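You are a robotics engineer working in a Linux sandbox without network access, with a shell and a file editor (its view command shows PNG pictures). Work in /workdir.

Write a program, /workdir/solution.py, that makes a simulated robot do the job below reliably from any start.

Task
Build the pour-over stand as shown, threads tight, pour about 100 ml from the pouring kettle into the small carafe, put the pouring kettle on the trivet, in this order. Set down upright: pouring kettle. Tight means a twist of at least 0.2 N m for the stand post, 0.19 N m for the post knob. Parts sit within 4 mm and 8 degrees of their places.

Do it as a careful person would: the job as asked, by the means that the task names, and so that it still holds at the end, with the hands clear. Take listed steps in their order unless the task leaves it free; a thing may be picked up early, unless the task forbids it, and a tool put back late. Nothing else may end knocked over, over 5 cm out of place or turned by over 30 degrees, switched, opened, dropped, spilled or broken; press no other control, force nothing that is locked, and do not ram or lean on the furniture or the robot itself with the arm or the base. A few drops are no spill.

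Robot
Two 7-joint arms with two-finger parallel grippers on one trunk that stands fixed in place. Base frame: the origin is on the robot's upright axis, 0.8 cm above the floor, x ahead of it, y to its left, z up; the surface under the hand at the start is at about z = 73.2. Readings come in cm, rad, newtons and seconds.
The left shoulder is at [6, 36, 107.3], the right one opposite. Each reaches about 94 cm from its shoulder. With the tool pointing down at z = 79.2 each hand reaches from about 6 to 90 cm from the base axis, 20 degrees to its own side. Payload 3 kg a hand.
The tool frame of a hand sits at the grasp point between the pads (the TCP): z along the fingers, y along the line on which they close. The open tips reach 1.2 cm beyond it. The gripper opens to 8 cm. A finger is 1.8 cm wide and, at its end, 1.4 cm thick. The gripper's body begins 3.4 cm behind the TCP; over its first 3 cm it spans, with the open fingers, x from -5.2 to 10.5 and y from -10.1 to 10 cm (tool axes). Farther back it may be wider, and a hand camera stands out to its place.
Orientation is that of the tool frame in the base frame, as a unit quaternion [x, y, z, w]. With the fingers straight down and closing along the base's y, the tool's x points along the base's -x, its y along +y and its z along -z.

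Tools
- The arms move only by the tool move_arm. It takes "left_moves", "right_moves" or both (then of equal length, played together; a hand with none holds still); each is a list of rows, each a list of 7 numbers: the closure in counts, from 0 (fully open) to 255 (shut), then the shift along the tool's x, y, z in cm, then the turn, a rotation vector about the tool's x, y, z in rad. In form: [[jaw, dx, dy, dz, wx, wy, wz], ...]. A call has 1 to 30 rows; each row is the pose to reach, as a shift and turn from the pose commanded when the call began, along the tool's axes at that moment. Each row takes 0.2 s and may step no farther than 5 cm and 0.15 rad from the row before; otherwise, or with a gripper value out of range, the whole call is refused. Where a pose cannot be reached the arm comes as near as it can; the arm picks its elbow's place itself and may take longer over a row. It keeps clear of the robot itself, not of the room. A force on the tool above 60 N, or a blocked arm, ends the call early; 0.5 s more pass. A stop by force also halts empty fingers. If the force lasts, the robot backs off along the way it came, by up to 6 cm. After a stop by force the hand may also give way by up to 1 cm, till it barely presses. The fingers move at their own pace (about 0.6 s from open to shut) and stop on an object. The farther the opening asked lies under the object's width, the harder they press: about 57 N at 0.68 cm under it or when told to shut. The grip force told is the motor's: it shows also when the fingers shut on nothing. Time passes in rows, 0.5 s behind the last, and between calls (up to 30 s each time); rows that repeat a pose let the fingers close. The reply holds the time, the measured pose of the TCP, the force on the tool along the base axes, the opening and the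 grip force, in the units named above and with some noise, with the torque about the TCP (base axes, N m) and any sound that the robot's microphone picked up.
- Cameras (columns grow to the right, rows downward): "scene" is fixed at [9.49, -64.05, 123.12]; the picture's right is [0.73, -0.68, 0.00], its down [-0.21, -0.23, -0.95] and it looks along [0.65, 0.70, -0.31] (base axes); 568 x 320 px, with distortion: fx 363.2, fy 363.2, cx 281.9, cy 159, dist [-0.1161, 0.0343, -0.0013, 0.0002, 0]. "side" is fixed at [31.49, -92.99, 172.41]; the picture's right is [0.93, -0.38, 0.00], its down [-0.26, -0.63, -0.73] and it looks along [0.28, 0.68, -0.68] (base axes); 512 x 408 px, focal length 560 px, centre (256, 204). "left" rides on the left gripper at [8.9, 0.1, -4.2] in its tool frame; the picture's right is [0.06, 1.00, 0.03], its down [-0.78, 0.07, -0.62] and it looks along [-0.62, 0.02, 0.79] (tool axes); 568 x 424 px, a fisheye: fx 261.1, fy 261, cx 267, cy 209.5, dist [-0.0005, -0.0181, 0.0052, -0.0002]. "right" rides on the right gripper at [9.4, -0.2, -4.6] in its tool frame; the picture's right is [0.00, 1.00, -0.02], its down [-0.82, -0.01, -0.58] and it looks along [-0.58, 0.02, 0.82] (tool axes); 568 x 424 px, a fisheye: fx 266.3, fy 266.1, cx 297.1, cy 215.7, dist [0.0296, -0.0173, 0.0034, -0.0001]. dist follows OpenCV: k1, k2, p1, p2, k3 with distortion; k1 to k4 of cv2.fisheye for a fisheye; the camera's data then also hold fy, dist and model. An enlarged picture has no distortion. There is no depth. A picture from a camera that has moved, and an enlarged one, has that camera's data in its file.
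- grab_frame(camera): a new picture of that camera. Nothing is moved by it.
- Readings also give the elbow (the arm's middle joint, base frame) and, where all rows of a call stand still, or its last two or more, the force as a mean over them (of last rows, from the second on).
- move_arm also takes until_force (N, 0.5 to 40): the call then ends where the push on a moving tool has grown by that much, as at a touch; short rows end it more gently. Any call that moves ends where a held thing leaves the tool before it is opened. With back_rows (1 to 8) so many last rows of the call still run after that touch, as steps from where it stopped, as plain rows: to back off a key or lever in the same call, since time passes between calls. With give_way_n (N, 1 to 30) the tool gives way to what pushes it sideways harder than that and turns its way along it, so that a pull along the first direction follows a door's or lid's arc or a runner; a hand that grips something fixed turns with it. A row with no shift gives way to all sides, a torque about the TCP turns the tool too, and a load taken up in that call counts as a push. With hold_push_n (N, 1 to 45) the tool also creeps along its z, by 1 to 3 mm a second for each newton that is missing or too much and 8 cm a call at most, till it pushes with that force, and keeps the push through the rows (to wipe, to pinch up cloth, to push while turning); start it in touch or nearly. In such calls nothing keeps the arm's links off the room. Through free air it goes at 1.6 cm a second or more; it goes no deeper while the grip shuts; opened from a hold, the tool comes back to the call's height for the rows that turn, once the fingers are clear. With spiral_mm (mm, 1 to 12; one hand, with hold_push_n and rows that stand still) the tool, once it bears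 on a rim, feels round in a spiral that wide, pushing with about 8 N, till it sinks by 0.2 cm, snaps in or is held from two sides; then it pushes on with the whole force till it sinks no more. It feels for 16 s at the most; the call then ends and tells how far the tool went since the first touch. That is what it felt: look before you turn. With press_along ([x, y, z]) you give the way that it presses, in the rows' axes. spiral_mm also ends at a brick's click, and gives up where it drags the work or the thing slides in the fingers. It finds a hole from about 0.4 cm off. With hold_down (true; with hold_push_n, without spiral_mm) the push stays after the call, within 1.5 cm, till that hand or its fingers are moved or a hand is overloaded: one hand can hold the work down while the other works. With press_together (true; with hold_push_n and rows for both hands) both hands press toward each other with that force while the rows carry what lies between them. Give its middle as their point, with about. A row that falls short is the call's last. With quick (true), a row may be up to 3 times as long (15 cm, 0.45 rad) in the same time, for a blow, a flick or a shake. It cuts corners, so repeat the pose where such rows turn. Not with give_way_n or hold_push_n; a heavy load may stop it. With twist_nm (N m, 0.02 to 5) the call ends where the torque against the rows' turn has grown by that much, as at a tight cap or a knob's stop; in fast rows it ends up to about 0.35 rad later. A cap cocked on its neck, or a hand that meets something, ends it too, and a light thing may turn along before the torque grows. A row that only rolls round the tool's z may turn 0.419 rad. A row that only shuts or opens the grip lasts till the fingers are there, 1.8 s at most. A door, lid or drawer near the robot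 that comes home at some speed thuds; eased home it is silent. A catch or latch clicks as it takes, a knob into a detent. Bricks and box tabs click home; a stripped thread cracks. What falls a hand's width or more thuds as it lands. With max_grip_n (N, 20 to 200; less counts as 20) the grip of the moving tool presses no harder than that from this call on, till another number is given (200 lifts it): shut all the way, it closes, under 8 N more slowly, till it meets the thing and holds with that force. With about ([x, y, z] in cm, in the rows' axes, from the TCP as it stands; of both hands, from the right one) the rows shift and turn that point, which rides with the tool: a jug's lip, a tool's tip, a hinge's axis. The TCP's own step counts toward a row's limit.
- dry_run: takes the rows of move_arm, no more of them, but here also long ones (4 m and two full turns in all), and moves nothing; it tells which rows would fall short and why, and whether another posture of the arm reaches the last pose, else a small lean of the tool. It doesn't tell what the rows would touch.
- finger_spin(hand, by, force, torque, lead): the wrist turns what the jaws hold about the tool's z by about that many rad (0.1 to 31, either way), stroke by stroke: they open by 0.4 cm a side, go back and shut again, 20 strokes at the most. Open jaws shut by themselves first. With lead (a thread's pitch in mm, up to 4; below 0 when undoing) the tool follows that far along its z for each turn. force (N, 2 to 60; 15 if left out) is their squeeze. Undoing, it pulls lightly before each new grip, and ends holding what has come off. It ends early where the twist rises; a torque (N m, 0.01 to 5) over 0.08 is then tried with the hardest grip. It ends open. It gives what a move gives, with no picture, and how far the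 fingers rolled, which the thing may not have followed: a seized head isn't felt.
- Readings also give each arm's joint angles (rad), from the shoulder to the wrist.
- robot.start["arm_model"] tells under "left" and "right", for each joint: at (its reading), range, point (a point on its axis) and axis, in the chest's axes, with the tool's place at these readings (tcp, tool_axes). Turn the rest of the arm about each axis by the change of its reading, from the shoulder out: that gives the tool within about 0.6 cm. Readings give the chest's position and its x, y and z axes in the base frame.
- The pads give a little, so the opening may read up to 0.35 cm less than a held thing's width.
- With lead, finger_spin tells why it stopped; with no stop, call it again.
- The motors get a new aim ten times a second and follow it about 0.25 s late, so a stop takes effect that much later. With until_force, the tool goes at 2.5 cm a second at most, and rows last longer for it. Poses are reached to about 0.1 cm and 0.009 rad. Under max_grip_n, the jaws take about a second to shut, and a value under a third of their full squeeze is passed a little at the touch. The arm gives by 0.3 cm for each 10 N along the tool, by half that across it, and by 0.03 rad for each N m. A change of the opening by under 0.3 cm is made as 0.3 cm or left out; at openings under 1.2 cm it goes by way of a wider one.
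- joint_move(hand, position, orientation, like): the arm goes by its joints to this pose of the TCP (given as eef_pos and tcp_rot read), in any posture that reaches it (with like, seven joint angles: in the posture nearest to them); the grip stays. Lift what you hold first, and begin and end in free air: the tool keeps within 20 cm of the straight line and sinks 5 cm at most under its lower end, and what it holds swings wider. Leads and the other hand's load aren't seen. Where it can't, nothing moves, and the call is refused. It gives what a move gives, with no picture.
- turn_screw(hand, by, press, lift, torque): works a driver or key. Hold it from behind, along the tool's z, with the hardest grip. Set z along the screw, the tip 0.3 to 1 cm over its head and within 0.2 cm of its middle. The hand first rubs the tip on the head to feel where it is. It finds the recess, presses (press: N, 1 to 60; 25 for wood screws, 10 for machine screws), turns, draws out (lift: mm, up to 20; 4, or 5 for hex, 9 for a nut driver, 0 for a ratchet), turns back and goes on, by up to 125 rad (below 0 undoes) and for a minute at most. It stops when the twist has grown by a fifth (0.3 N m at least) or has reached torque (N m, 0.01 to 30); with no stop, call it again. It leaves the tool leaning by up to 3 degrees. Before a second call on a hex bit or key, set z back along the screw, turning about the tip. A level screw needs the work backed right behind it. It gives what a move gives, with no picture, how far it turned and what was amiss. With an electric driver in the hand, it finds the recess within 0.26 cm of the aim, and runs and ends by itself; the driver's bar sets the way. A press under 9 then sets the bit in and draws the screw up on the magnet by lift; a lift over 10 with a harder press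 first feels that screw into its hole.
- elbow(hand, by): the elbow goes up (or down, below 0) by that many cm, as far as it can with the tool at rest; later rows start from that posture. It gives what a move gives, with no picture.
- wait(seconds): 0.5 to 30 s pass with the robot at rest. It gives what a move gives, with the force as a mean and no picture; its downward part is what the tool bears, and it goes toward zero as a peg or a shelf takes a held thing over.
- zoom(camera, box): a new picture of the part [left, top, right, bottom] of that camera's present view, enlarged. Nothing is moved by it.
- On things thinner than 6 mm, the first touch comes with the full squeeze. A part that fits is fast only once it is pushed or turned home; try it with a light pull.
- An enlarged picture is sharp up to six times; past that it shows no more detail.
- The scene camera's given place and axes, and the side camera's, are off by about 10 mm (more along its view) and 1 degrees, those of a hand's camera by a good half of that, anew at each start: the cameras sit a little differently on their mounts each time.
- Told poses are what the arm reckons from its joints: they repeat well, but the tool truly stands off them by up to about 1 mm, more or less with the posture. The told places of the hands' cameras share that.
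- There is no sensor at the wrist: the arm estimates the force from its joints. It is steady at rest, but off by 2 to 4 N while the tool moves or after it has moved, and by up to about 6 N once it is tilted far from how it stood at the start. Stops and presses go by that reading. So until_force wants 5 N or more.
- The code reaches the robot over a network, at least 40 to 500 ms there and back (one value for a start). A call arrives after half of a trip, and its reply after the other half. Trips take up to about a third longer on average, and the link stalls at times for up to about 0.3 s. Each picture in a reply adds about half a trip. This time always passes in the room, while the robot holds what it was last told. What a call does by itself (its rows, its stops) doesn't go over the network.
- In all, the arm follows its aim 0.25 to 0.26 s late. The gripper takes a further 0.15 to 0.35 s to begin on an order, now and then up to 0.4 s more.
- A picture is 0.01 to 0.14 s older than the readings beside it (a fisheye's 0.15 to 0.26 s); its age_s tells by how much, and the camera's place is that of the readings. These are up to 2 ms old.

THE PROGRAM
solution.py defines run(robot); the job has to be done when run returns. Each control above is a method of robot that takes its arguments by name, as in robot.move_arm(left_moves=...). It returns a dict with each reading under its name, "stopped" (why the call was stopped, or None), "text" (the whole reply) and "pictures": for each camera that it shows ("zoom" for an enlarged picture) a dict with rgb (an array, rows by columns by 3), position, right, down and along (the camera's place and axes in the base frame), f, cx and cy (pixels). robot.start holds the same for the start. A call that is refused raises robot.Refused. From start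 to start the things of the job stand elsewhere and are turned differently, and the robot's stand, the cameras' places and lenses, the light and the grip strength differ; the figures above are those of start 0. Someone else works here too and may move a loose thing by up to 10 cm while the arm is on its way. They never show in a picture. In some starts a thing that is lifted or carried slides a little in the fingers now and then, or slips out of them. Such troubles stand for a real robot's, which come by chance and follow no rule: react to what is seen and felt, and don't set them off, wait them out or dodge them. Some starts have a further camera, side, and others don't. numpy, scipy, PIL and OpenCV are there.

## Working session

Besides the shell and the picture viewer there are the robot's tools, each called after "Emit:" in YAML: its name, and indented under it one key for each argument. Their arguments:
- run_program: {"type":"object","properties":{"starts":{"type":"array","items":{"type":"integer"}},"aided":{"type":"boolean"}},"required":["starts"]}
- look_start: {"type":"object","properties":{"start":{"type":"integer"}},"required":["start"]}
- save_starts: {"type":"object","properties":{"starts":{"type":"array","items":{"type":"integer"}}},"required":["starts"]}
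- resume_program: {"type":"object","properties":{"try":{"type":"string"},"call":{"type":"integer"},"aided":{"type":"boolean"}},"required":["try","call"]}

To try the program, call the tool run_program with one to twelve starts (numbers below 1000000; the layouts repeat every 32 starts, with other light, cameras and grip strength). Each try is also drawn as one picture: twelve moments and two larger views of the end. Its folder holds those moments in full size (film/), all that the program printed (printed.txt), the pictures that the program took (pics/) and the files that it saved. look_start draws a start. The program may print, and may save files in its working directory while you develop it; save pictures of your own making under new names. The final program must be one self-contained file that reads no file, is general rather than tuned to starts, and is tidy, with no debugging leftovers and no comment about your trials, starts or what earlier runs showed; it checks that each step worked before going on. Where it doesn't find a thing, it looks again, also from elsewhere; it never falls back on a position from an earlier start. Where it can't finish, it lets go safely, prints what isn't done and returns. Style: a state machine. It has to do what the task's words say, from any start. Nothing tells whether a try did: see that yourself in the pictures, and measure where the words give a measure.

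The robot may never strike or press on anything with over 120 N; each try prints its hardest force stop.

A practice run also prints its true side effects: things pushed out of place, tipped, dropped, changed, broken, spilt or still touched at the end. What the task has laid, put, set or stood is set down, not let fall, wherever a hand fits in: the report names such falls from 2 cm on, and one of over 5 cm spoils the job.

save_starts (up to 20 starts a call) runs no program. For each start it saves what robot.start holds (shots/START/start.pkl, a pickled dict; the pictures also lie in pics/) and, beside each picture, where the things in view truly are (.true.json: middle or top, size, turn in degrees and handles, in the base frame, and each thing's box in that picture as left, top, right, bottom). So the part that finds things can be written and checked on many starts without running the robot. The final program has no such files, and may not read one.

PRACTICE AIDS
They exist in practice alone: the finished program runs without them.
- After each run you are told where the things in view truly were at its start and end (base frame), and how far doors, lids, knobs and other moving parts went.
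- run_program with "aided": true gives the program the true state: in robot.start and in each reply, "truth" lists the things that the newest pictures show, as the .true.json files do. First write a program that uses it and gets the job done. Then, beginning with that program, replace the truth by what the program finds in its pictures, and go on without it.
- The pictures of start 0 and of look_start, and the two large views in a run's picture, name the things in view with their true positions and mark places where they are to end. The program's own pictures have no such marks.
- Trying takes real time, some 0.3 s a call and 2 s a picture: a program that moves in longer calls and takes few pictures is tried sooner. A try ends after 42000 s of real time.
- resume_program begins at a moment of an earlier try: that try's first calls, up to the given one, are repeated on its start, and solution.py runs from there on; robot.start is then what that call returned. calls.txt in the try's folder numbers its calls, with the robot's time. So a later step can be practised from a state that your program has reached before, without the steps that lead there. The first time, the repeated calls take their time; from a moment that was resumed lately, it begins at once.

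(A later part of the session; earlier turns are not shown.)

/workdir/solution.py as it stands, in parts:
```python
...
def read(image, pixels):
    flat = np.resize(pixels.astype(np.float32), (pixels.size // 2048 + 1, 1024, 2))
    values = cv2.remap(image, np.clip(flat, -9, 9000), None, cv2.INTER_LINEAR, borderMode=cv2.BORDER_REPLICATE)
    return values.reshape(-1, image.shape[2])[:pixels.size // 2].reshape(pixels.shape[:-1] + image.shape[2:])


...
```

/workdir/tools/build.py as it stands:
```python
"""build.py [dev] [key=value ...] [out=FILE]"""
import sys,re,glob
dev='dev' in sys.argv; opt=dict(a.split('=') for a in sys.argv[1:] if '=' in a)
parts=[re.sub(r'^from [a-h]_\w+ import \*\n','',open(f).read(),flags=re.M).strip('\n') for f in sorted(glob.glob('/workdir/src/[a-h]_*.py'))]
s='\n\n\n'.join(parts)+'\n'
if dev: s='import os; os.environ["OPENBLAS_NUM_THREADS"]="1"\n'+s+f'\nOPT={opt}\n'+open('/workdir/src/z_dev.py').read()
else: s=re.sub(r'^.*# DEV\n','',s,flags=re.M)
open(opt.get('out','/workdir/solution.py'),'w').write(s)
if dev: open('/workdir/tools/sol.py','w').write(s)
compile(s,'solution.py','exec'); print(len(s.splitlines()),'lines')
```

```bash
cd /workdir && (cd tools; python rel.py 067 2>&1 | tail -n 60)
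```

```text
180  armyaw 2  base 0.1/0°  cara-base 0.05  cara-cork 0.10/6.5  cork-base 0.09  drip-arm 0.12  drip-base 0.32
181  armyaw 0  base 0.0/0°  cara-base 0.25  cara-cork 0.20/6.5  cork-base 0.05  drip-arm 0.05  drip-base 0.05
192  armyaw 1  base 0.0/0°  cara-base 0.08  cara-cork 0.14/6.5  cork-base 0.12  drip-arm 0.03  drip-base 0.18
193  armyaw 0  base 0.1/0°  cara-base 0.09  cara-cork 0.00/6.6  cork-base 0.09  drip-arm 0.09  drip-base 0.13
194  armyaw 0  base 0.4/-6°  cara-base 0.24  cara-cork 0.20/6.6  cork-base 0.14  drip-arm 0.10  drip-base 0.17
195  armyaw 0  base 0.4/-4°  cara-base 0.07  cara-cork 0.00/6.5  cork-base 0.07  drip-arm 0.07  drip-base 0.13
199  armyaw -1  base 0.1/0°  cara-base 0.09  cara-cork 0.10/6.6  cork-base 0.05  drip-arm 0.10  drip-base 0.28
201  armyaw -1  base 0.8/-12°  cara-base 0.20  cara-cork 0.14/6.6  cork-base 0.06  drip-arm 0.13  drip-base 0.27
205  armyaw 0  base 0.9/-5°  cara-base 0.06  cara-cork 0.14/6.5  cork-base 0.09  drip-arm 0.18  drip-base 0.10
209  armyaw 0  base 0.1/-1°  cara-base 0.08  cara-cork 0.00/6.5  cork-base 0.08  drip-arm 0.08  drip-base 0.07
```

```bash
cd /workdir && cp -r src tmp/src_067 && python tools/build.py && python tools/lint.py; wc solution.py; grep -n "truth\|DEV\|open(" solution.py | head; python -c "import ast;ast.parse(open('solution.py').read())" && head -n 40 solution.py
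```

```text
2132 lines
2132 lines
unused: ['_', '__post_init__', 'aim', 'check', 'let_go', 'park', 'pick', 'plan', 'screw', 'survey']
  local likeliest {'score'}
  local contour {'eye'}
  local patches {'eye'}
lines >120: 0 >130: 0 max 120
dev words: []
  2132  13628 116815 solution.py
from contextlib import suppress
from copy import copy
from dataclasses import dataclass
from enum import Enum
from itertools import combinations
from typing import NamedTuple

import cv2
import numpy as np
from scipy import ndimage
from scipy.sparse import csgraph
from scipy.spatial.transform import Rotation

UP = np.array([0.0, 0.0, 1.0])


# ---------------------------------------------------------------- geometry (cm, rad; poses are 4x4)

def unit(v):
    v = np.asarray(v, float)
    return v / np.maximum(np.linalg.norm(v, axis=-1, keepdims=True), 1e-12)


def norm(v):
    return np.linalg.norm(v, axis=-1)


def wrap(angle):
    return (angle + np.pi) % (2 * np.pi) - np.pi


def heading(angle):
    return np.stack([np.cos(angle), np.sin(angle), np.zeros_like(angle)], -1)


def slanting(bearings, slopes):
    """Directions toward the bearings that point down by the slopes."""
    return heading(bearings) * np.cos(slopes)[:, None] - UP * np.sin(slopes)[:, None]
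```

Emit:
run_program:
  starts: [22,23,24,25,26,27,28,29,30,31]

```text
start 22: the program ran to its end; ended at 120 s after 142 calls; force stops 0; side effects: none; picture: runs/068_start22/film.png
truly, at the start (base frame, cm): cork pad middle [63.0, -16.4, 74.7], turned 72.0 degrees; small carafe middle [75.6, -18.3, 80.1], turned -134.0 degrees; brass arm middle [50.5, -31.3, 75.0], turned -113.0 degrees; cone dripper middle [71.0, -26.9, 77.6], turned -37.0 degrees; stand post middle [70.3, -6.2, 75.2], turned 157.0 degrees; post knob middle [82.7, -27.5, 74.9], turned -176.0 degrees; pouring kettle middle [48.0, -63.3, 79.1], turned 14.0 degrees; trivet top [43.0, -46.3, 74.7], turned 128.0 degrees; trivet middle [43.0, -46.3, 74.4], turned -142.0 degrees
truly, at the end (base frame, cm): cork pad middle [63.0, -16.4, 74.7], turned 72.0 degrees; small carafe middle [75.6, -18.3, 80.1], turned -134.0 degrees; brass arm middle [50.5, -31.3, 75.0], turned -113.0 degrees; cone dripper middle [71.0, -26.9, 77.6], turned -37.0 degrees; stand post middle [70.3, -6.2, 75.2], turned 157.0 degrees; post knob middle [82.7, -27.5, 74.9], turned -176.0 degrees; pouring kettle middle [48.0, -63.3, 79.1], turned 14.0 degrees; trivet top [43.0, -46.3, 74.7], turned 128.0 degrees; trivet middle [43.0, -46.3, 74.4], turned -142.0 degrees
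Trouble in CALIBRATE: the room was not found
Trouble in CALIBRATE: the room was not found
Trouble in CALIBRATE: the room was not found
Trouble in CALIBRATE: the room was not found
Trouble in CALIBRATE: the room was not found
Trouble in CALIBRATE: the room was not found
Trouble in CALIBRATE: the room was not found
Trouble in CALIBRATE: the room was not found
Not done: lay the cork pad in the base
Not done: stand the carafe on the pad
Not done: screw the post onto the base
Not done: put the brass arm on the post
Not done: screw the knob onto the post
Not done: set the dripper in the ring
Not done: pour 100 ml into the carafe
Not done: put the kettle on the trivet

start 23: the program ran to its end; ended at 961 s after 566 calls; force stops 0; side effects: none; picture: runs/068_start23/film.png
truly, at the start (base frame, cm): cork pad middle [86.9, 25.9, 74.2], turned -104.0 degrees; small carafe middle [64.1, 36.7, 79.7], turned -10.0 degrees; brass arm middle [60.8, 8.8, 74.5], turned -61.0 degrees; cone dripper middle [66.6, 22.5, 77.1], turned 17.0 degrees; stand post middle [56.1, 35.1, 74.6], turned -145.0 degrees; post knob middle [56.2, 24.3, 74.5], turned -26.0 degrees; pouring kettle middle [70.2, -25.2, 78.7], turned 87.0 degrees; trivet top [64.8, -7.8, 74.3], turned -174.0 degrees; lid middle [94.6, 60.3, 100.5], turned -82.0 degrees
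truly, at the end (base frame, cm): cork pad middle [75.7, 5.6, 75.6], turned -135.0 degrees; small carafe middle [75.7, 5.5, 82.2], turned -71.0 degrees; brass arm middle [74.5, 9.4, 91.0], turned -76.0 degrees; cone dripper middle [75.4, 5.7, 92.4], turned 137.0 degrees; stand post middle [73.2, 14.6, 84.3], turned -157.0 degrees; post knob middle [73.2, 14.6, 93.0], turned -34.0 degrees; pouring kettle middle [65.2, -8.3, 79.5], turned 135.0 degrees; trivet top [64.8, -7.8, 74.3], turned -174.0 degrees
truly, parts that move: sample box inner wall turns from 90 (shut) to 0 (open) degrees: -0 at the start, -0 to -0 on the way, -0 at the end; sample box wall top turns from 90 (shut) to 0 (open) degrees: -0 at the start, -0 to -0 on the way, -0 at the end; sample box front wall turns from 90 (shut) to 0 (open) degrees: -0 at the start, -0 to -0 on the way, -0 at the end; sample box right front ear turns from 90 (shut) to 0 (open) degrees: -0 at the start, -0 to -0 on the way, -0 at the end; sample box left front ear turns from 90 (shut) to 0 (open) degrees: -0 at the start, -0 to -0 on the way, -0 at the end; sample box right side turns from 90 (shut) to 0 (open) degrees: -0 at the start, -0 to -0 on the way, -0 at the end
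All done; the carafe holds about 97 ml.

start 24: the program ran to its end; ended at 116 s after 142 calls; force stops 0; side effects: none; picture: runs/068_start24/film.png
truly, at the start (base frame, cm): cork pad middle [57.6, 7.9, 75.4], turned -149.0 degrees; small carafe middle [59.0, 27.1, 80.9], turned -121.0 degrees; brass arm middle [61.6, -6.4, 75.7], turned -67.0 degrees; cone dripper middle [69.0, 24.4, 78.3], turned -1.0 degrees; stand post middle [82.1, 6.7, 76.1], turned -50.0 degrees; post knob middle [60.0, 18.8, 75.7], turned 133.0 degrees; pouring kettle middle [87.2, -24.9, 79.8], turned 129.0 degrees; trivet top [68.3, -20.0, 75.5], turned 176.0 degrees
truly, at the end (base frame, cm): cork pad middle [57.6, 7.9, 75.4], turned -149.0 degrees; small carafe middle [59.0, 27.1, 80.9], turned -121.0 degrees; brass arm middle [61.6, -6.4, 75.7], turned -67.0 degrees; cone dripper middle [69.0, 24.4, 78.3], turned -1.0 degrees; stand post middle [82.1, 6.7, 76.1], turned -50.0 degrees; post knob middle [60.0, 18.8, 75.7], turned 133.0 degrees; pouring kettle middle [87.2, -24.9, 79.8], turned 129.0 degrees; trivet top [68.3, -20.0, 75.5], turned 176.0 degrees
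Trouble in CALIBRATE: the room was not found
Trouble in CALIBRATE: the room was not found
Trouble in CALIBRATE: the room was not found
Trouble in CALIBRATE: the room was not found
Trouble in CALIBRATE: the room was not found
Trouble in CALIBRATE: the room was not found
Trouble in CALIBRATE: the room was not found
Trouble in CALIBRATE: the room was not found
Not done: lay the cork pad in the base
Not done: stand the carafe on the pad
Not done: screw the post onto the base
Not done: put the brass arm on the post
Not done: screw the knob onto the post
Not done: set the dripper in the ring
Not done: pour 100 ml into the carafe
Not done: put the kettle on the trivet

start 25: the program ran to its end; ended at 1097 s after 648 calls; force stops 0; side effects: none; picture: runs/068_start25/film.png
truly, at the start (base frame, cm): cork pad middle [67.6, 4.1, 74.0], turned -100.0 degrees; small carafe middle [92.9, 13.2, 79.5], turned 81.0 degrees; brass arm middle [64.8, -8.5, 74.3], turned -113.0 degrees; cone dripper middle [78.7, 7.3, 76.9], turned 146.0 degrees; stand post middle [64.9, 12.8, 82.3], turned -119.0 degrees; post knob middle [66.7, 21.7, 74.3], turned 159.0 degrees; pouring kettle middle [77.8, -34.7, 78.5], turned 129.0 degrees; trivet top [61.1, -25.3, 74.1], turned -175.0 degrees; trivet middle [61.1, -25.3, 73.7], turned -85.0 degrees
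truly, at the end (base frame, cm): cork pad middle [75.4, -12.6, 75.4], turned -128.0 degrees; small carafe middle [75.3, -12.7, 82.0], turned 75.0 degrees; brass arm middle [75.5, -8.8, 90.9], turned -93.0 degrees; cone dripper middle [75.3, -12.6, 92.2], turned 127.0 degrees; stand post middle [75.8, -3.4, 84.1], turned -148.0 degrees; post knob middle [75.8, -3.4, 92.8], turned 88.0 degrees; pouring kettle middle [61.7, -24.9, 79.3], turned -149.0 degrees; trivet top [61.1, -25.3, 74.1], turned -175.0 degrees
truly, parts that move: sample box inner wall turns from 90 (shut) to 0 (open) degrees: -0 at the start, -0 to -0 on the way, -0 at the end; sample box wall top turns from 90 (shut) to 0 (open) degrees: -0 at the start, -0 to -0 on the way, -0 at the end; sample box left front ear turns from 90 (shut) to 0 (open) degrees: -0 at the start, -0 to -0 on the way, -0 at the end; sample box front wall turns from 90 (shut) to 0 (open) degrees: -0 at the start, -0 to -0 on the way, -0 at the end; sample box right front ear turns from 90 (shut) to 0 (open) degrees: -0 at the start, -0 to -0 on the way, -0 at the end; sample box left side turns from 90 (shut) to 0 (open) degrees: -0 at the start, -0 to -0 on the way, -0 at the end; sample box right side turns from 90 (shut) to 0 (open) degrees: -0 at the start, -0 to -0 on the way, -0 at the end
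Trouble in SEAT: the carafe did not come to rest in its place
Trouble in SEAT: the carafe did not come to rest in its place
Trouble in LIFT: the kettle sags in the fingers
All done; the carafe holds about 98 ml.

start 26: the program ran to its end; ended at 1249 s after 646 calls; force stops 0; side effects: none; picture: runs/068_start26/film.png
truly, at the start (base frame, cm): cork pad middle [61.9, 18.1, 74.9], turned -76.0 degrees; small carafe middle [88.9, 1.8, 80.3], turned -72.0 degrees; brass arm middle [56.1, -2.5, 75.2], turned -100.0 degrees; cone dripper middle [78.9, 12.4, 77.7], turned 160.0 degrees; stand post middle [60.8, 28.3, 75.6], turned -178.0 degrees; post knob middle [57.7, 13.4, 75.1], turned -66.0 degrees; pouring kettle middle [79.0, -29.4, 79.3], turned -20.0 degrees; trivet top [60.8, -17.6, 74.9], turned -172.0 degrees; trivet middle [60.8, -17.6, 74.6], turned -82.0 degrees
truly, at the end (base frame, cm): cork pad middle [67.1, -6.5, 76.3], turned -132.0 degrees; small carafe middle [67.1, -6.5, 82.8], turned -18.0 degrees; brass arm middle [70.3, -4.2, 91.7], turned -141.0 degrees; cone dripper middle [67.2, -6.7, 93.0], turned 152.0 degrees; stand post middle [74.5, -0.8, 84.9], turned 127.0 degrees; post knob middle [74.5, -0.8, 93.6], turned -78.0 degrees; pouring kettle middle [60.2, -17.6, 80.1], turned 0.0 degrees; trivet top [60.8, -17.6, 74.9], turned -172.0 degrees
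truly, parts that move: sample box inner wall turns from 90 (shut) to 0 (open) degrees: -0 at the start, -0 to -0 on the way, -0 at the end; sample box wall top turns from 90 (shut) to 0 (open) degrees: -0 at the start, -0 to -0 on the way, -0 at the end; sample box left front ear turns from 90 (shut) to 0 (open) degrees: -0 at the start, -0 to -0 on the way, -0 at the end; sample box front wall turns from 90 (shut) to 0 (open) degrees: -0 at the start, -0 to -0 on the way, -0 at the end; sample box right front ear turns from 90 (shut) to 0 (open) degrees: -0 at the start, -0 to -0 on the way, -0 at the end; sample box right side turns from 90 (shut) to 0 (open) degrees: -0 at the start, -0 to -0 on the way, -0 at the end; sample box left side turns from 90 (shut) to 0 (open) degrees: -0 at the start, -0 to -0 on the way, -0 at the end
Trouble in SEAT: the carafe did not come to rest in its place
All done; the carafe holds about 100 ml.

start 27: the program ran to its end; ended at 877 s after 538 calls; force stops 0; side effects: none; picture: runs/068_start27/film.png
truly, at the start (base frame, cm): cork pad middle [74.7, 16.1, 74.2], turned 119.0 degrees; small carafe middle [62.8, 20.9, 79.6], turned 171.0 degrees; brass arm middle [61.3, 3.5, 74.5], turned -104.0 degrees; cone dripper middle [88.1, 18.4, 77.0], turned 5.0 degrees; stand post middle [61.4, 31.7, 74.6], turned -144.0 degrees; post knob middle [67.6, 29.7, 74.4], turned 166.0 degrees; pouring kettle middle [80.8, -26.7, 78.6], turned 165.0 degrees; trivet top [63.7, -13.6, 74.2], turned -169.0 degrees
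truly, at the end (base frame, cm): cork pad middle [76.2, -1.3, 75.6], turned -156.0 degrees; small carafe middle [76.2, -1.1, 82.1], turned 154.0 degrees; brass arm middle [75.3, 2.6, 91.0], turned -80.0 degrees; cone dripper middle [76.0, -1.2, 92.3], turned 20.0 degrees; stand post middle [74.3, 7.9, 84.2], turned -141.0 degrees; post knob middle [74.3, 7.9, 92.9], turned 113.0 degrees; pouring kettle middle [64.3, -13.1, 79.4], turned -150.0 degrees; trivet top [63.7, -13.6, 74.2], turned -169.0 degrees
truly, parts that move: sample box inner wall turns from 90 (shut) to 0 (open) degrees: -0 at the start, -0 to -0 on the way, -0 at the end; sample box wall top turns from 90 (shut) to 0 (open) degrees: -0 at the start, -0 to -0 on the way, -0 at the end; sample box front wall turns from 90 (shut) to 0 (open) degrees: -0 at the start, -0 to -0 on the way, -0 at the end; sample box left front ear turns from 90 (shut) to 0 (open) degrees: -0 at the start, -0 to -0 on the way, -0 at the end; sample box right front ear turns from 90 (shut) to 0 (open) degrees: -0 at the start, -0 to -0 on the way, -0 at the end; sample box right side turns from 90 (shut) to 0 (open) degrees: -0 at the start, -0 to -0 on the way, -0 at the end
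All done; the carafe holds about 102 ml.

start 28: the program ran to its end; ended at 1072 s after 589 calls; force stops 0; side effects: none; picture: runs/068_start28/film.png
truly, at the start (base frame, cm): cork pad middle [56.7, 24.9, 73.8], turned -96.0 degrees; small carafe middle [68.7, 42.9, 79.3], turned 95.0 degrees; brass arm middle [61.3, 12.6, 74.1], turned -91.0 degrees; cone dripper middle [69.8, 32.2, 76.7], turned -75.0 degrees; stand post middle [60.7, 40.3, 74.5], turned 97.0 degrees; post knob middle [52.8, 34.9, 74.1], turned -96.0 degrees; pouring kettle middle [86.3, -10.7, 78.2], turned -180.0 degrees; trivet top [65.0, -5.2, 73.9], turned -140.0 degrees
truly, at the end (base frame, cm): cork pad middle [73.8, 11.6, 75.2], turned -90.0 degrees; small carafe middle [73.7, 11.7, 81.8], turned 45.0 degrees; brass arm middle [73.1, 15.6, 90.6], turned -79.0 degrees; cone dripper middle [73.9, 11.8, 92.0], turned 13.0 degrees; stand post middle [72.1, 20.9, 83.9], turned 97.0 degrees; post knob middle [72.1, 20.9, 92.6], turned -117.0 degrees; pouring kettle middle [65.6, -4.7, 79.0], turned -149.0 degrees; trivet top [65.0, -5.2, 73.9], turned -140.0 degrees
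truly, parts that move: sample box inner wall turns from 90 (shut) to 0 (open) degrees: -0 at the start, -0 to -0 on the way, -0 at the end; sample box wall top turns from 90 (shut) to 0 (open) degrees: -0 at the start, -0 to -0 on the way, -0 at the end; sample box front wall turns from 90 (shut) to 0 (open) degrees: -0 at the start, -0 to -0 on the way, -0 at the end; sample box left front ear turns from 90 (shut) to 0 (open) degrees: -0 at the start, -0 to -0 on the way, -0 at the end; sample box right front ear turns from 90 (shut) to 0 (open) degrees: -0 at the start, -0 to -0 on the way, -0 at the end; sample box right side turns from 90 (shut) to 0 (open) degrees: -0 at the start, -0 to -0 on the way, -0 at the end
Trouble in PICK: the post has been moved
Trouble in PICK: the dripper has been moved
All done; the carafe holds about 97 ml.

start 29: the program ran to its end; ended at 1101 s after 653 calls; force stops 0; side effects: none; picture: runs/068_start29/film.png
truly, at the start (base frame, cm): cork pad middle [63.1, 22.2, 73.8], turned -55.0 degrees; small carafe middle [75.1, 19.2, 79.2], turned 139.0 degrees; brass arm middle [61.2, -0.3, 74.1], turned -71.0 degrees; cone dripper middle [88.3, 10.9, 76.6], turned -4.0 degrees; stand post middle [74.6, 8.2, 74.5], turned 38.0 degrees; post knob middle [61.3, 10.2, 74.0], turned -93.0 degrees; pouring kettle middle [60.9, -35.6, 78.2], turned 28.0 degrees; trivet top [60.4, -19.9, 73.8], turned 149.0 degrees; trivet middle [60.4, -19.9, 73.5], turned -121.0 degrees; stand base middle [74.4, -9.6, 74.6], turned -99.0 degrees
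truly, at the end (base frame, cm): cork pad middle [73.7, -13.0, 75.2], turned -81.0 degrees; small carafe middle [73.7, -13.0, 81.7], turned 122.0 degrees; brass arm middle [74.5, -9.1, 90.6], turned -101.0 degrees; cone dripper middle [73.7, -12.8, 91.9], turned -31.0 degrees; stand post middle [75.5, -3.8, 83.8], turned -159.0 degrees; post knob middle [75.5, -3.8, 92.5], turned -97.0 degrees; pouring kettle middle [59.8, -19.7, 79.0], turned -15.0 degrees; trivet top [60.4, -19.9, 73.8], turned 149.0 degrees
truly, parts that move: sample box inner wall turns from 90 (shut) to 0 (open) degrees: -0 at the start, -0 to -0 on the way, -0 at the end; sample box wall top turns from 90 (shut) to 0 (open) degrees: -0 at the start, -0 to -0 on the way, -0 at the end; sample box left front ear turns from 90 (shut) to 0 (open) degrees: -0 at the start, -0 to -0 on the way, -0 at the end; sample box front wall turns from 90 (shut) to 0 (open) degrees: -0 at the start, -0 to -0 on the way, -0 at the end; sample box right front ear turns from 90 (shut) to 0 (open) degrees: -0 at the start, -0 to -0 on the way, -0 at the end
Trouble in PICK: the carafe has been moved
All done; the carafe holds about 101 ml.

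start 30: the program ran to its end; ended at 1024 s after 546 calls; force stops 0; side effects: none; picture: runs/068_start30/film.png
truly, at the start (base frame, cm): cork pad middle [77.5, 32.5, 74.9], turned 37.0 degrees; small carafe middle [66.6, 42.3, 80.4], turned 167.0 degrees; brass arm middle [60.2, 19.8, 75.2], turned -70.0 degrees; cone dripper middle [81.0, 45.6, 77.8], turned -142.0 degrees; stand post middle [58.5, 37.3, 75.7], turned 81.0 degrees; post knob middle [71.0, 28.5, 75.2], turned -44.0 degrees; pouring kettle middle [82.9, -9.7, 79.4], turned -85.0 degrees; trivet top [64.9, -4.9, 75.0], turned -166.0 degrees; trivet middle [64.9, -4.9, 74.6], turned -76.0 degrees
truly, at the end (base frame, cm): cork pad middle [75.1, 10.7, 76.3], turned 14.0 degrees; small carafe middle [75.0, 10.6, 82.9], turned 113.0 degrees; brass arm middle [74.7, 14.6, 91.7], turned -84.0 degrees; cone dripper middle [75.1, 10.8, 93.1], turned 135.0 degrees; stand post middle [74.1, 20.0, 85.0], turned -156.0 degrees; post knob middle [74.1, 20.0, 93.7], turned -63.0 degrees; pouring kettle middle [65.0, -4.3, 80.2], turned -105.0 degrees; trivet top [64.9, -4.9, 75.0], turned -166.0 degrees
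truly, parts that move: sample box inner wall turns from 90 (shut) to 0 (open) degrees: -0 at the start, -0 to -0 on the way, -0 at the end; sample box wall top turns from 90 (shut) to 0 (open) degrees: -0 at the start, -0 to -0 on the way, -0 at the end; sample box front wall turns from 90 (shut) to 0 (open) degrees: -0 at the start, -0 to -0 on the way, -0 at the end; sample box left front ear turns from 90 (shut) to 0 (open) degrees: -0 at the start, -0 to -0 on the way, -0 at the end; sample box right front ear turns from 90 (shut) to 0 (open) degrees: -0 at the start, -0 to -0 on the way, -0 at the end; sample box right side turns from 90 (shut) to 0 (open) degrees: -0 at the start, -0 to -0 on the way, -0 at the end; sample box left side turns from 90 (shut) to 0 (open) degrees: -0 at the start, -0 to -0 on the way, -0 at the end
Trouble in LIFT: the left hand did not arrive: stopped in row 8 (left hand): the held thing left the tool; the commanded pose is now the measured one
All done; the carafe holds about 98 ml.

start 31: the program ran to its end; ended at 933 s after 603 calls; force stops 0; side effects: none; picture: runs/068_start31/film.png
truly, at the start (base frame, cm): cork pad middle [61.3, 8.2, 74.3], turned 16.0 degrees; small carafe middle [73.7, 24.0, 79.8], turned -5.0 degrees; brass arm middle [59.2, -3.8, 74.6], turned -100.0 degrees; cone dripper middle [76.0, 14.2, 77.2], turned -110.0 degrees; stand post middle [60.9, 19.1, 74.9], turned 63.0 degrees; post knob middle [87.1, 6.1, 74.6], turned -104.0 degrees; pouring kettle middle [75.3, -29.4, 78.7], turned -97.0 degrees; trivet top [62.4, -19.7, 74.4], turned -177.0 degrees
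truly, at the end (base frame, cm): cork pad middle [73.5, -8.1, 75.7], turned -37.0 degrees; small carafe middle [73.4, -8.0, 82.3], turned -87.0 degrees; brass arm middle [74.0, -4.3, 91.1], turned -97.0 degrees; cone dripper middle [73.5, -8.1, 92.5], turned -56.0 degrees; stand post middle [74.6, 1.1, 84.4], turned -61.0 degrees; post knob middle [74.6, 1.1, 93.1], turned -21.0 degrees; pouring kettle middle [61.7, -19.7, 79.5], turned -14.0 degrees; trivet top [62.4, -19.7, 74.4], turned -177.0 degrees
truly, parts that move: sample box inner wall turns from 90 (shut) to 0 (open) degrees: -0 at the start, -0 to -0 on the way, -0 at the end; sample box wall top turns from 90 (shut) to 0 (open) degrees: -0 at the start, -0 to -0 on the way, -0 at the end; sample box front wall turns from 90 (shut) to 0 (open) degrees: -0 at the start, -0 to -0 on the way, -0 at the end; sample box right front ear turns from 90 (shut) to 0 (open) degrees: -0 at the start, -0 to -0 on the way, -0 at the end; sample box left front ear turns from 90 (shut) to 0 (open) degrees: -0 at the start, -0 to -0 on the way, -0 at the end; sample box left side turns from 90 (shut) to 0 (open) degrees: -0 at the start, -0 to -0 on the way, -0 at the end
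All done; the carafe holds about 100 ml.
```

```bash
cd /workdir && ls runs/068_start22 runs/068_start22/pics | head -40; cat src/f_scene.py
```

```text
runs/068_start22:
calls.txt
film
film.png
pics
printed.txt
solution.py

runs/068_start22/pics:
000_left.json
000_left.png
000_right.json
000_right.png
000_scene.json
000_scene.png
000_side.json
000_side.png
003_zoom.json
003_zoom.png
007_zoom.json
007_zoom.png
008_zoom.json
008_zoom.png
009_left.json
009_left.png
012_zoom.json
012_zoom.png
016_zoom.json
016_zoom.png
017_zoom.json
017_zoom.png
018_right.json
018_right.png
023_zoom.json
023_zoom.png
026_zoom.json
026_zoom.png
027_zoom.json
027_zoom.png
028_left.json
from e_kinematics import *


# ---------------------------------------------------------------- where things are

LYING = {"post": shift(-9, 0, 1.9) @ turn(y=np.radians(93)), "dripper": shift(-3.3, 0, 2.07) @ turn(y=np.radians(70)),
         "carafe": shift(-6, 0, 3.7) @ turn(y=np.radians(95)), "knob": shift(-1, 0, 1.35) @ turn(y=np.pi / 2)}
FURNITURE = {"counter": ((8, 4.1, -80), (70, 200, 16.9)), "its handles": ((5.5, 8.5, -80), (8, 200, 13)),
             "things on it": ((36, 4.9, 0), (70, 200, 60)), "wall cabinet": ((31, 3, 60), (70, 200, 200))}
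LOOSE = ["kettle", "trivet", "dripper", "brass arm", "post", "cork pad", "carafe", "knob"]


def wedge_distance(points, right_end, left_end):
    """Distance from a leaflet that leans back from its front edge at x = 0."""
    x, y, z = np.moveaxis(points, -1, 0)
    return np.max([0.47 * z - 0.88 * x, z - 26.5, right_end - y, y - left_end], 0)


class Scene:
    """The poses of the room and of the things that rest in it."""

    def __init__(self):
        self.shapes, self.poses, self.built = build_shapes(), {}, ["base"]
        self.clutter = np.zeros((0, 3))

    @property
    def table(self):
        return self.poses["room"][2, 3]

    def solids(self, *but):
        return [(self.shapes[name], at) for name, at in self.poses.items()
                if name not in but and isinstance(self.shapes[name], Shape)]

    def move(self, name, at):
        """Sets a thing's pose; all that is built goes along with a part of the stand."""
        for other in self.built if name in self.built else ():
            if other != name:
                self.poses[other] = at @ inverse(self.poses[name]) @ self.poses[other]
        self.poses[name] = at

    def seat(self, name):
        return self.poses[PARTS[name].parent] @ PARTS[name].seat

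    def add_to_stand(self, name):
        if name != "kettle":
            self.poses[name], self.built = self.seat(name), list(dict.fromkeys([*self.built, name]))

    def clearance(self, middles, radii, but=(), depth=40):
        """For each set of balls (sets, balls, 3), the least distance from the furniture and the things, up to 5 cm.
        Beside the leaflet, the table counts as free to this depth."""
        room = apply(inverse(self.poses["room"]), middles)
        beside_leaflet = apply(inverse(self.poses["room"]) @ self.poses["leaflet"], [0, -21, 0])[1]
        least = np.min([*(box_distance(room, *box) for box in FURNITURE.values()), 68 - room[..., 0],
                        wedge_distance(room - [depth, 0, 0], -200, beside_leaflet),
                        wedge_distance(apply(inverse(self.poses["leaflet"]), middles), -21, 21)], 0)
        least = np.minimum((least - radii).min(1) - 0.5, 5)
        low, high = middles.min(1), middles.max(1)
        for shape, at in self.solids(*but):
            near = box_distance(apply(at, shape.middle), low, high) < shape.radius + np.max(radii) + least
            gaps = shape.distance(apply(inverse(at), middles[near])) - radii
            least[near] = np.minimum(least[near], gaps.min(1))
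        return least

    def free_places(self, name):
        """Poses on the bare table in which a thing can be put down for a while: (places, turns, 4, 4)."""
        spots = apply(self.poses["room"], np.mgrid[4:32:1.5, -70:-6:1.5, 0:1].reshape(3, -1).T)
        room = np.minimum(apply(inverse(self.poses["room"]), spots)[:, 0] + 3, 11)
        room = np.minimum(room, -2 - apply(inverse(self.poses["room"]), spots)[:, 1])
        for points in [apply(at, other.hull) for other, at in self.solids(name)] + [self.clutter]:
            room = np.minimum(room, norm(spots[:, None, :2] - points[:, :2]).min(1, initial=11))
        merit, chosen = np.where(room > 3.5, room - 0.1 * norm(spots[:, :2] - [56, 0]), -np.inf), []
        while len(chosen) < 6 and np.isfinite(merit.max()):
            chosen.append(spots[merit.argmax()])
            merit[norm(spots - chosen[-1]) < 10] = -np.inf
        spots, is_round = pose(np.reshape(chosen, (-1, 1, 3))), PARTS[name].round
        rests = all_round(1 if is_round else 12) @ shift(-self.shapes[name].middle[0])
        if name == "post" and abs(self.poses.get(name, LYING[name])[2, 2]) < 0.5:
            rests = np.concatenate([rests, all_round(8) @ LYING[name]])
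        poses = (spots @ rests).reshape(-1, 4, 4)
        return poses[[self.stands_free(name, at) for at in poses], None] @ all_round(12 if is_round else 1)

    def stands_free(self, name, at):
        """Whether the thing would be clear of all others, with its foot on the bare table."""
        hull = apply(at, self.shapes[name].hull)
        foot = hull[hull[:, 2] < self.table + 0.8]
        return (norm(foot[:, None, :2] - self.clutter[:, :2]).min(initial=9) > 1
                and self.clearance(hull[None], 0, [name])[0] > 1.5
                and np.all(apply(inverse(self.poses["room"]), foot)[:, :2] * [1, -1] > 1))

    def foreseen(self, name):
        """The scene as it will be when it is this thing's turn."""
        later = self.without()
        for other in list(PARTS)[:list(PARTS).index(name)]:
            later.poses[other] = later.seat(other)
        later.built = ["base", *list(PARTS)[:list(PARTS).index(name)]]
        return later

    def without(self, *names):
        scene = copy(self)
        scene.poses = {name: at for name, at in self.poses.items() if name not in names}
        return scene

    def note_clutter(self, pictures):
        """Marks where the table is covered by something that is no thing of the job."""
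        spots = apply(self.poses["room"], np.mgrid[1.5:38, -80:-1.5, 0:1].reshape(3, -1).T)
        votes = np.zeros(len(spots))
        for picture in pictures:
            seen = in_sight(picture, spots, self.solids()) & (self.clearance(spots[:, None], 0) > 1.5)
            if seen.any():
                votes[seen] += 0.4 - picture.tones(spots[seen])[:, WARM]
        self.clutter = spots[votes > 0.5]

    def overlaps(self, name, at, but):
        points = apply(at, self.shapes[name].hull)
        return np.mean(self.clearance(points[:, None], 0, [*but, *self.built * (name in self.built)], 68) < 0.25) > 0.1

    def is_seated(self, name):
        """Whether a thing is in its place, or on its thread over it."""
        off, middle = inverse(self.seat(name)) @ self.poses[name], self.shapes[name].middle * UP
        aside, leeway = apply(off, middle) - middle, {"kettle": 0.8, "dripper": 0.7, "carafe": 0.55}.get(name, 0.45)
        return bool(norm(aside[:2]) < leeway and abs(aside[2]) < PARTS[name].thread + 0.5
                    and off[2, 2] > np.cos(0.045 if name == "carafe" else 0.12)
                    and (name != "brass arm" or abs(yaw_of(off)) < 0.06))

    def likeness(self, name, at, pictures, covers):
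        """How well the pictures bear the pose out, with 1 for just well enough; None if it is out of sight."""
        shares = support(self.shapes[name], at, pictures, covers)
        if shares is None:
            return None
        return shares[0] / 0.45 if name == "carafe" else shares[0] * ramp(shares[1], -0.5, 0.3) / 0.66

    def refit(self, name, at, pictures, covers, reaches=(0.8, 0.4, 0.2, 0.12)):
        """A resting thing's pose, made to fit the pictures."""
        lying = abs(at[2, 2]) < 0.9
        turns = lying or name in ("base", "kettle") or (name == "brass arm" and name not in self.built)
        axes = frame(apply(at, self.shapes[name].middle), UP, at[:3, 2 if lying else 0])
        on_thread = name in ("post", "knob") and name not in self.built and at[2, 3] > self.table + 1
        freedom = (2, 2, 0.3 * (lying or on_thread), 0, 0.05 * lying, 0.2 * turns)
        at = fit(self.shapes[name], at, pictures, freedom, covers, axes, reaches)
        if lying and name == "post":  # neither end can lie in the table
            foot, top = np.maximum(apply(at, [0 * UP, POST_SHOULDER * UP]), [-np.inf, -np.inf, self.table + 0.95])
            return frame(foot, top - foot, at[:3, 0])
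        return at

    def refit_held(self, name, hold, picture, far=False):
        """The likeness of a thing between the fingers, and how it sits there after a small or a far slide or turn."""
        shape, tool = self.shapes[name], picture.tool
        if far:
            pivot, swing = np.meshgrid(np.arange(-1.2, 1.2, 0.07),
                                       [0] if PARTS[name].round else np.linspace(-0.4, 0.4, 11))
            holds = turn(y=pivot.ravel()) @ turn(*np.outer(hold[:3, 2], swing)) @ hold
            slides = np.mgrid[-2:2:0.3, 0:1, -2:2:0.3].reshape(3, -1).T @ tool[:3, :3].T
            starts = likeliest(shape, tool @ holds, slides, [picture], 8)
        else:
            starts = [*shift(z=[0, -0.35, -0.7, -1.1, 0.4]) @ tool @ hold,
                      *tool @ turn(y=[-0.25, -0.1, 0.1, 0.25]) @ hold, *tool @ shift(x=[-0.5, 0.5]) @ hold]
        poses = [fit(shape, start, [picture], (0.1, 0.03, 0.2, 0.01, 0.04, 0.03), (), tool, (0.3, 0.15, 0.08))
                 for start in starts]
        merit = [(self.likeness(name, at, [picture], ()) or 0) * (1 - 0.03 * min(np.sqrt(k), 3))
                 for k, at in enumerate(poses)]
        return max(merit), inverse(tool) @ poses[np.argmax(merit)]

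    def moved(self, pictures, covers=()):
        """The loose things that should be in plain sight in the pictures, but are not where they were seen."""
        names = []
        for name in (name for name in LOOSE if name in self.poses and name not in self.built):
            hull, hiding = apply(self.poses[name], self.shapes[name].hull), [*self.solids(name), *covers]
            showing = [picture for picture in pictures if in_sight(picture, hull, hiding).mean() > 0.7]
            at = self.refit(name, self.poses[name], showing, hiding, (0.5, 0.25))
            likeness = self.likeness(name, at, showing, hiding)
            if (likeness or 2) < 1.1: dev("around", name=name, like=likeness)  # DEV
            if likeness is not None and likeness < 0.8:
                names.append(name)
        return names

    def on_table(self, name, sweep, covers):
        """Poses in which the swept pictures may show the thing resting on the table."""
        shape, pictures, turns = self.shapes[name], sweep.pictures, np.arange(60) * np.pi / 30
        starts = sweep.find(shape, np.eye(4), turns if name in ("base", "kettle", "brass arm") else np.zeros(1), 6)
        if name in LYING:
            lying = [self.refit(name, at, pictures, covers) for at in sweep.find(shape, LYING[name], turns, 8)]
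            lying.sort(key=lambda at: self.likeness(name, at, pictures, covers) or 0)
            offsets = np.mgrid[-0.7:0.8:0.7, -0.9:1:0.3, -4:4.1:0.5].reshape(3, -1).T
            for at in lying[-2:]:
                turned = at @ pose(shape.middle) @ turn(x=np.linspace(-0.15, 0.15, 9)) @ pose(-shape.middle)
                starts += [at, *likeliest(shape, turned, offsets @ at[:3, :3].T, pictures, 3)]
        return [self.refit(name, at, pictures, covers) for at in starts]

    def near_seat(self, name, pictures, covers):
        """Poses in which the pictures may show the thing at its seat, or stuck on the way there."""
        shape, part = self.shapes[name], PARTS[name]
        starts = [*shift(z=[0, part.thread + part.entry]) @ self.seat(name)]
        if name == "brass arm":
            swing, droop = np.mgrid[-3.1:3.1:0.06, 0.04:0.3:0.1].reshape(2, -1)
            heights = np.outer(np.arange(0, 3, 0.4), UP)
            starts += [*likeliest(shape, starts[0] @ turn(z=swing) @ turn(y=droop), heights, pictures, 5)]
        return [fit(shape, at, pictures, (0.5, 0.5, 0.5, 0.1, 0.1, 0.2 * (not part.round)), covers) for at in starts]

    def search(self, names, pictures, middle, span, least=1.15):
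        """Looks for the things within the span of a point and at their seats. Gives those that it doesn't find."""
        for picture in pictures:
            picture.gauge(apply(self.poses["room"], np.mgrid[2:38, -70:-2, 0:1].reshape(3, -1).T))
        sweep, missing = Sweep(pictures, middle - span, middle + span, self.table), list(names)
        for name in names:
            covers = self.solids(*(other for other in missing if other != "base" or name == "base"))
            found = [at for at in self.on_table(name, sweep, covers) if not self.overlaps(name, at, missing)]
            if name in PARTS and PARTS[name].parent in self.built:
                found += self.near_seat(name, pictures, covers)
            merit = [self.likeness(name, at, pictures, covers) or 0 for at in found]
            dev("search", name=name, merit=sorted(merit)[:-4:-1])  # DEV
            if max(merit, default=0) >= least:
                self.move(name, found[np.argmax(merit)])
                missing.remove(name)
                hull = apply(self.poses[name], self.shapes[name].hull)
                self.clutter = self.clutter[norm(self.clutter[:, None, :2] - hull[:, :2]).min(1) > 1.5]
        return missing

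    def find_room(self, pictures, middle):
        """Finds the base near a point at about the table's height, then the table's corner and the leaflet."""
        for picture in pictures:
            picture.gauge(middle + np.mgrid[-12:16, -25:15, 0:1].reshape(3, -1).T)

        def best_fit(name, poses, least):
            poses = [fit(self.shapes[name], at, pictures, (3, 3, name == "base", 0, 0, 0.15),
                         reaches=(1.8, 0.9, 0.5, 0.3))
                     for at in poses]
            merit = [self.likeness(name, at, pictures, ()) or 0 for at in poses]
            dev("room", name=name, merit=merit)  # DEV
            if max(merit) < least:
                raise Trouble(f"the {name} was not found")
            return poses[np.argmax(merit)]

        def swept(name, near, span, yaws):
            sweep = Sweep(pictures, near - span, near + span, near[2], 0.8, 1.1)
            return sweep.find(self.shapes[name], np.eye(4), yaws, 4)

        base = best_fit("base", swept("base", middle, 48, np.arange(48) * np.pi / 24), 0.9)
        room = best_fit("room", swept("room", place(base), 70, np.arange(-0.5, 0.5, 0.035)), 0.9)
        behind, aside, yaw = np.mgrid[14:30, -20:21, -0.45:0.46:0.05].reshape(3, -1)
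        tries = pose(place(base), room[:3, :3]) @ shift(behind, aside) @ turn(z=yaw)
        points, tangents, _ = (v[::3] for v in self.shapes["leaflet"].edges)
        points, tangents = apply(tries, points), apply(pose(rotation=tries[:, :3, :3]), tangents)
        score = sum((picture.edginess(points, tangents, 1.1) * picture.shows(points)).sum(1) for picture in pictures)
        self.poses = {"base": base, "room": room, "leaflet": best_fit("leaflet", tries[np.argsort(-score)[:4]], 0.7)}

    def refit_room(self, pictures):
        for name in ("room", "leaflet"):
            self.poses[name][2, 3] = self.poses["base"][2, 3]
            self.poses[name] = fit(self.shapes[name], self.poses[name], pictures, (1, 1, 0, 0, 0, 0.03),
                                   reaches=(1, 0.5))
```

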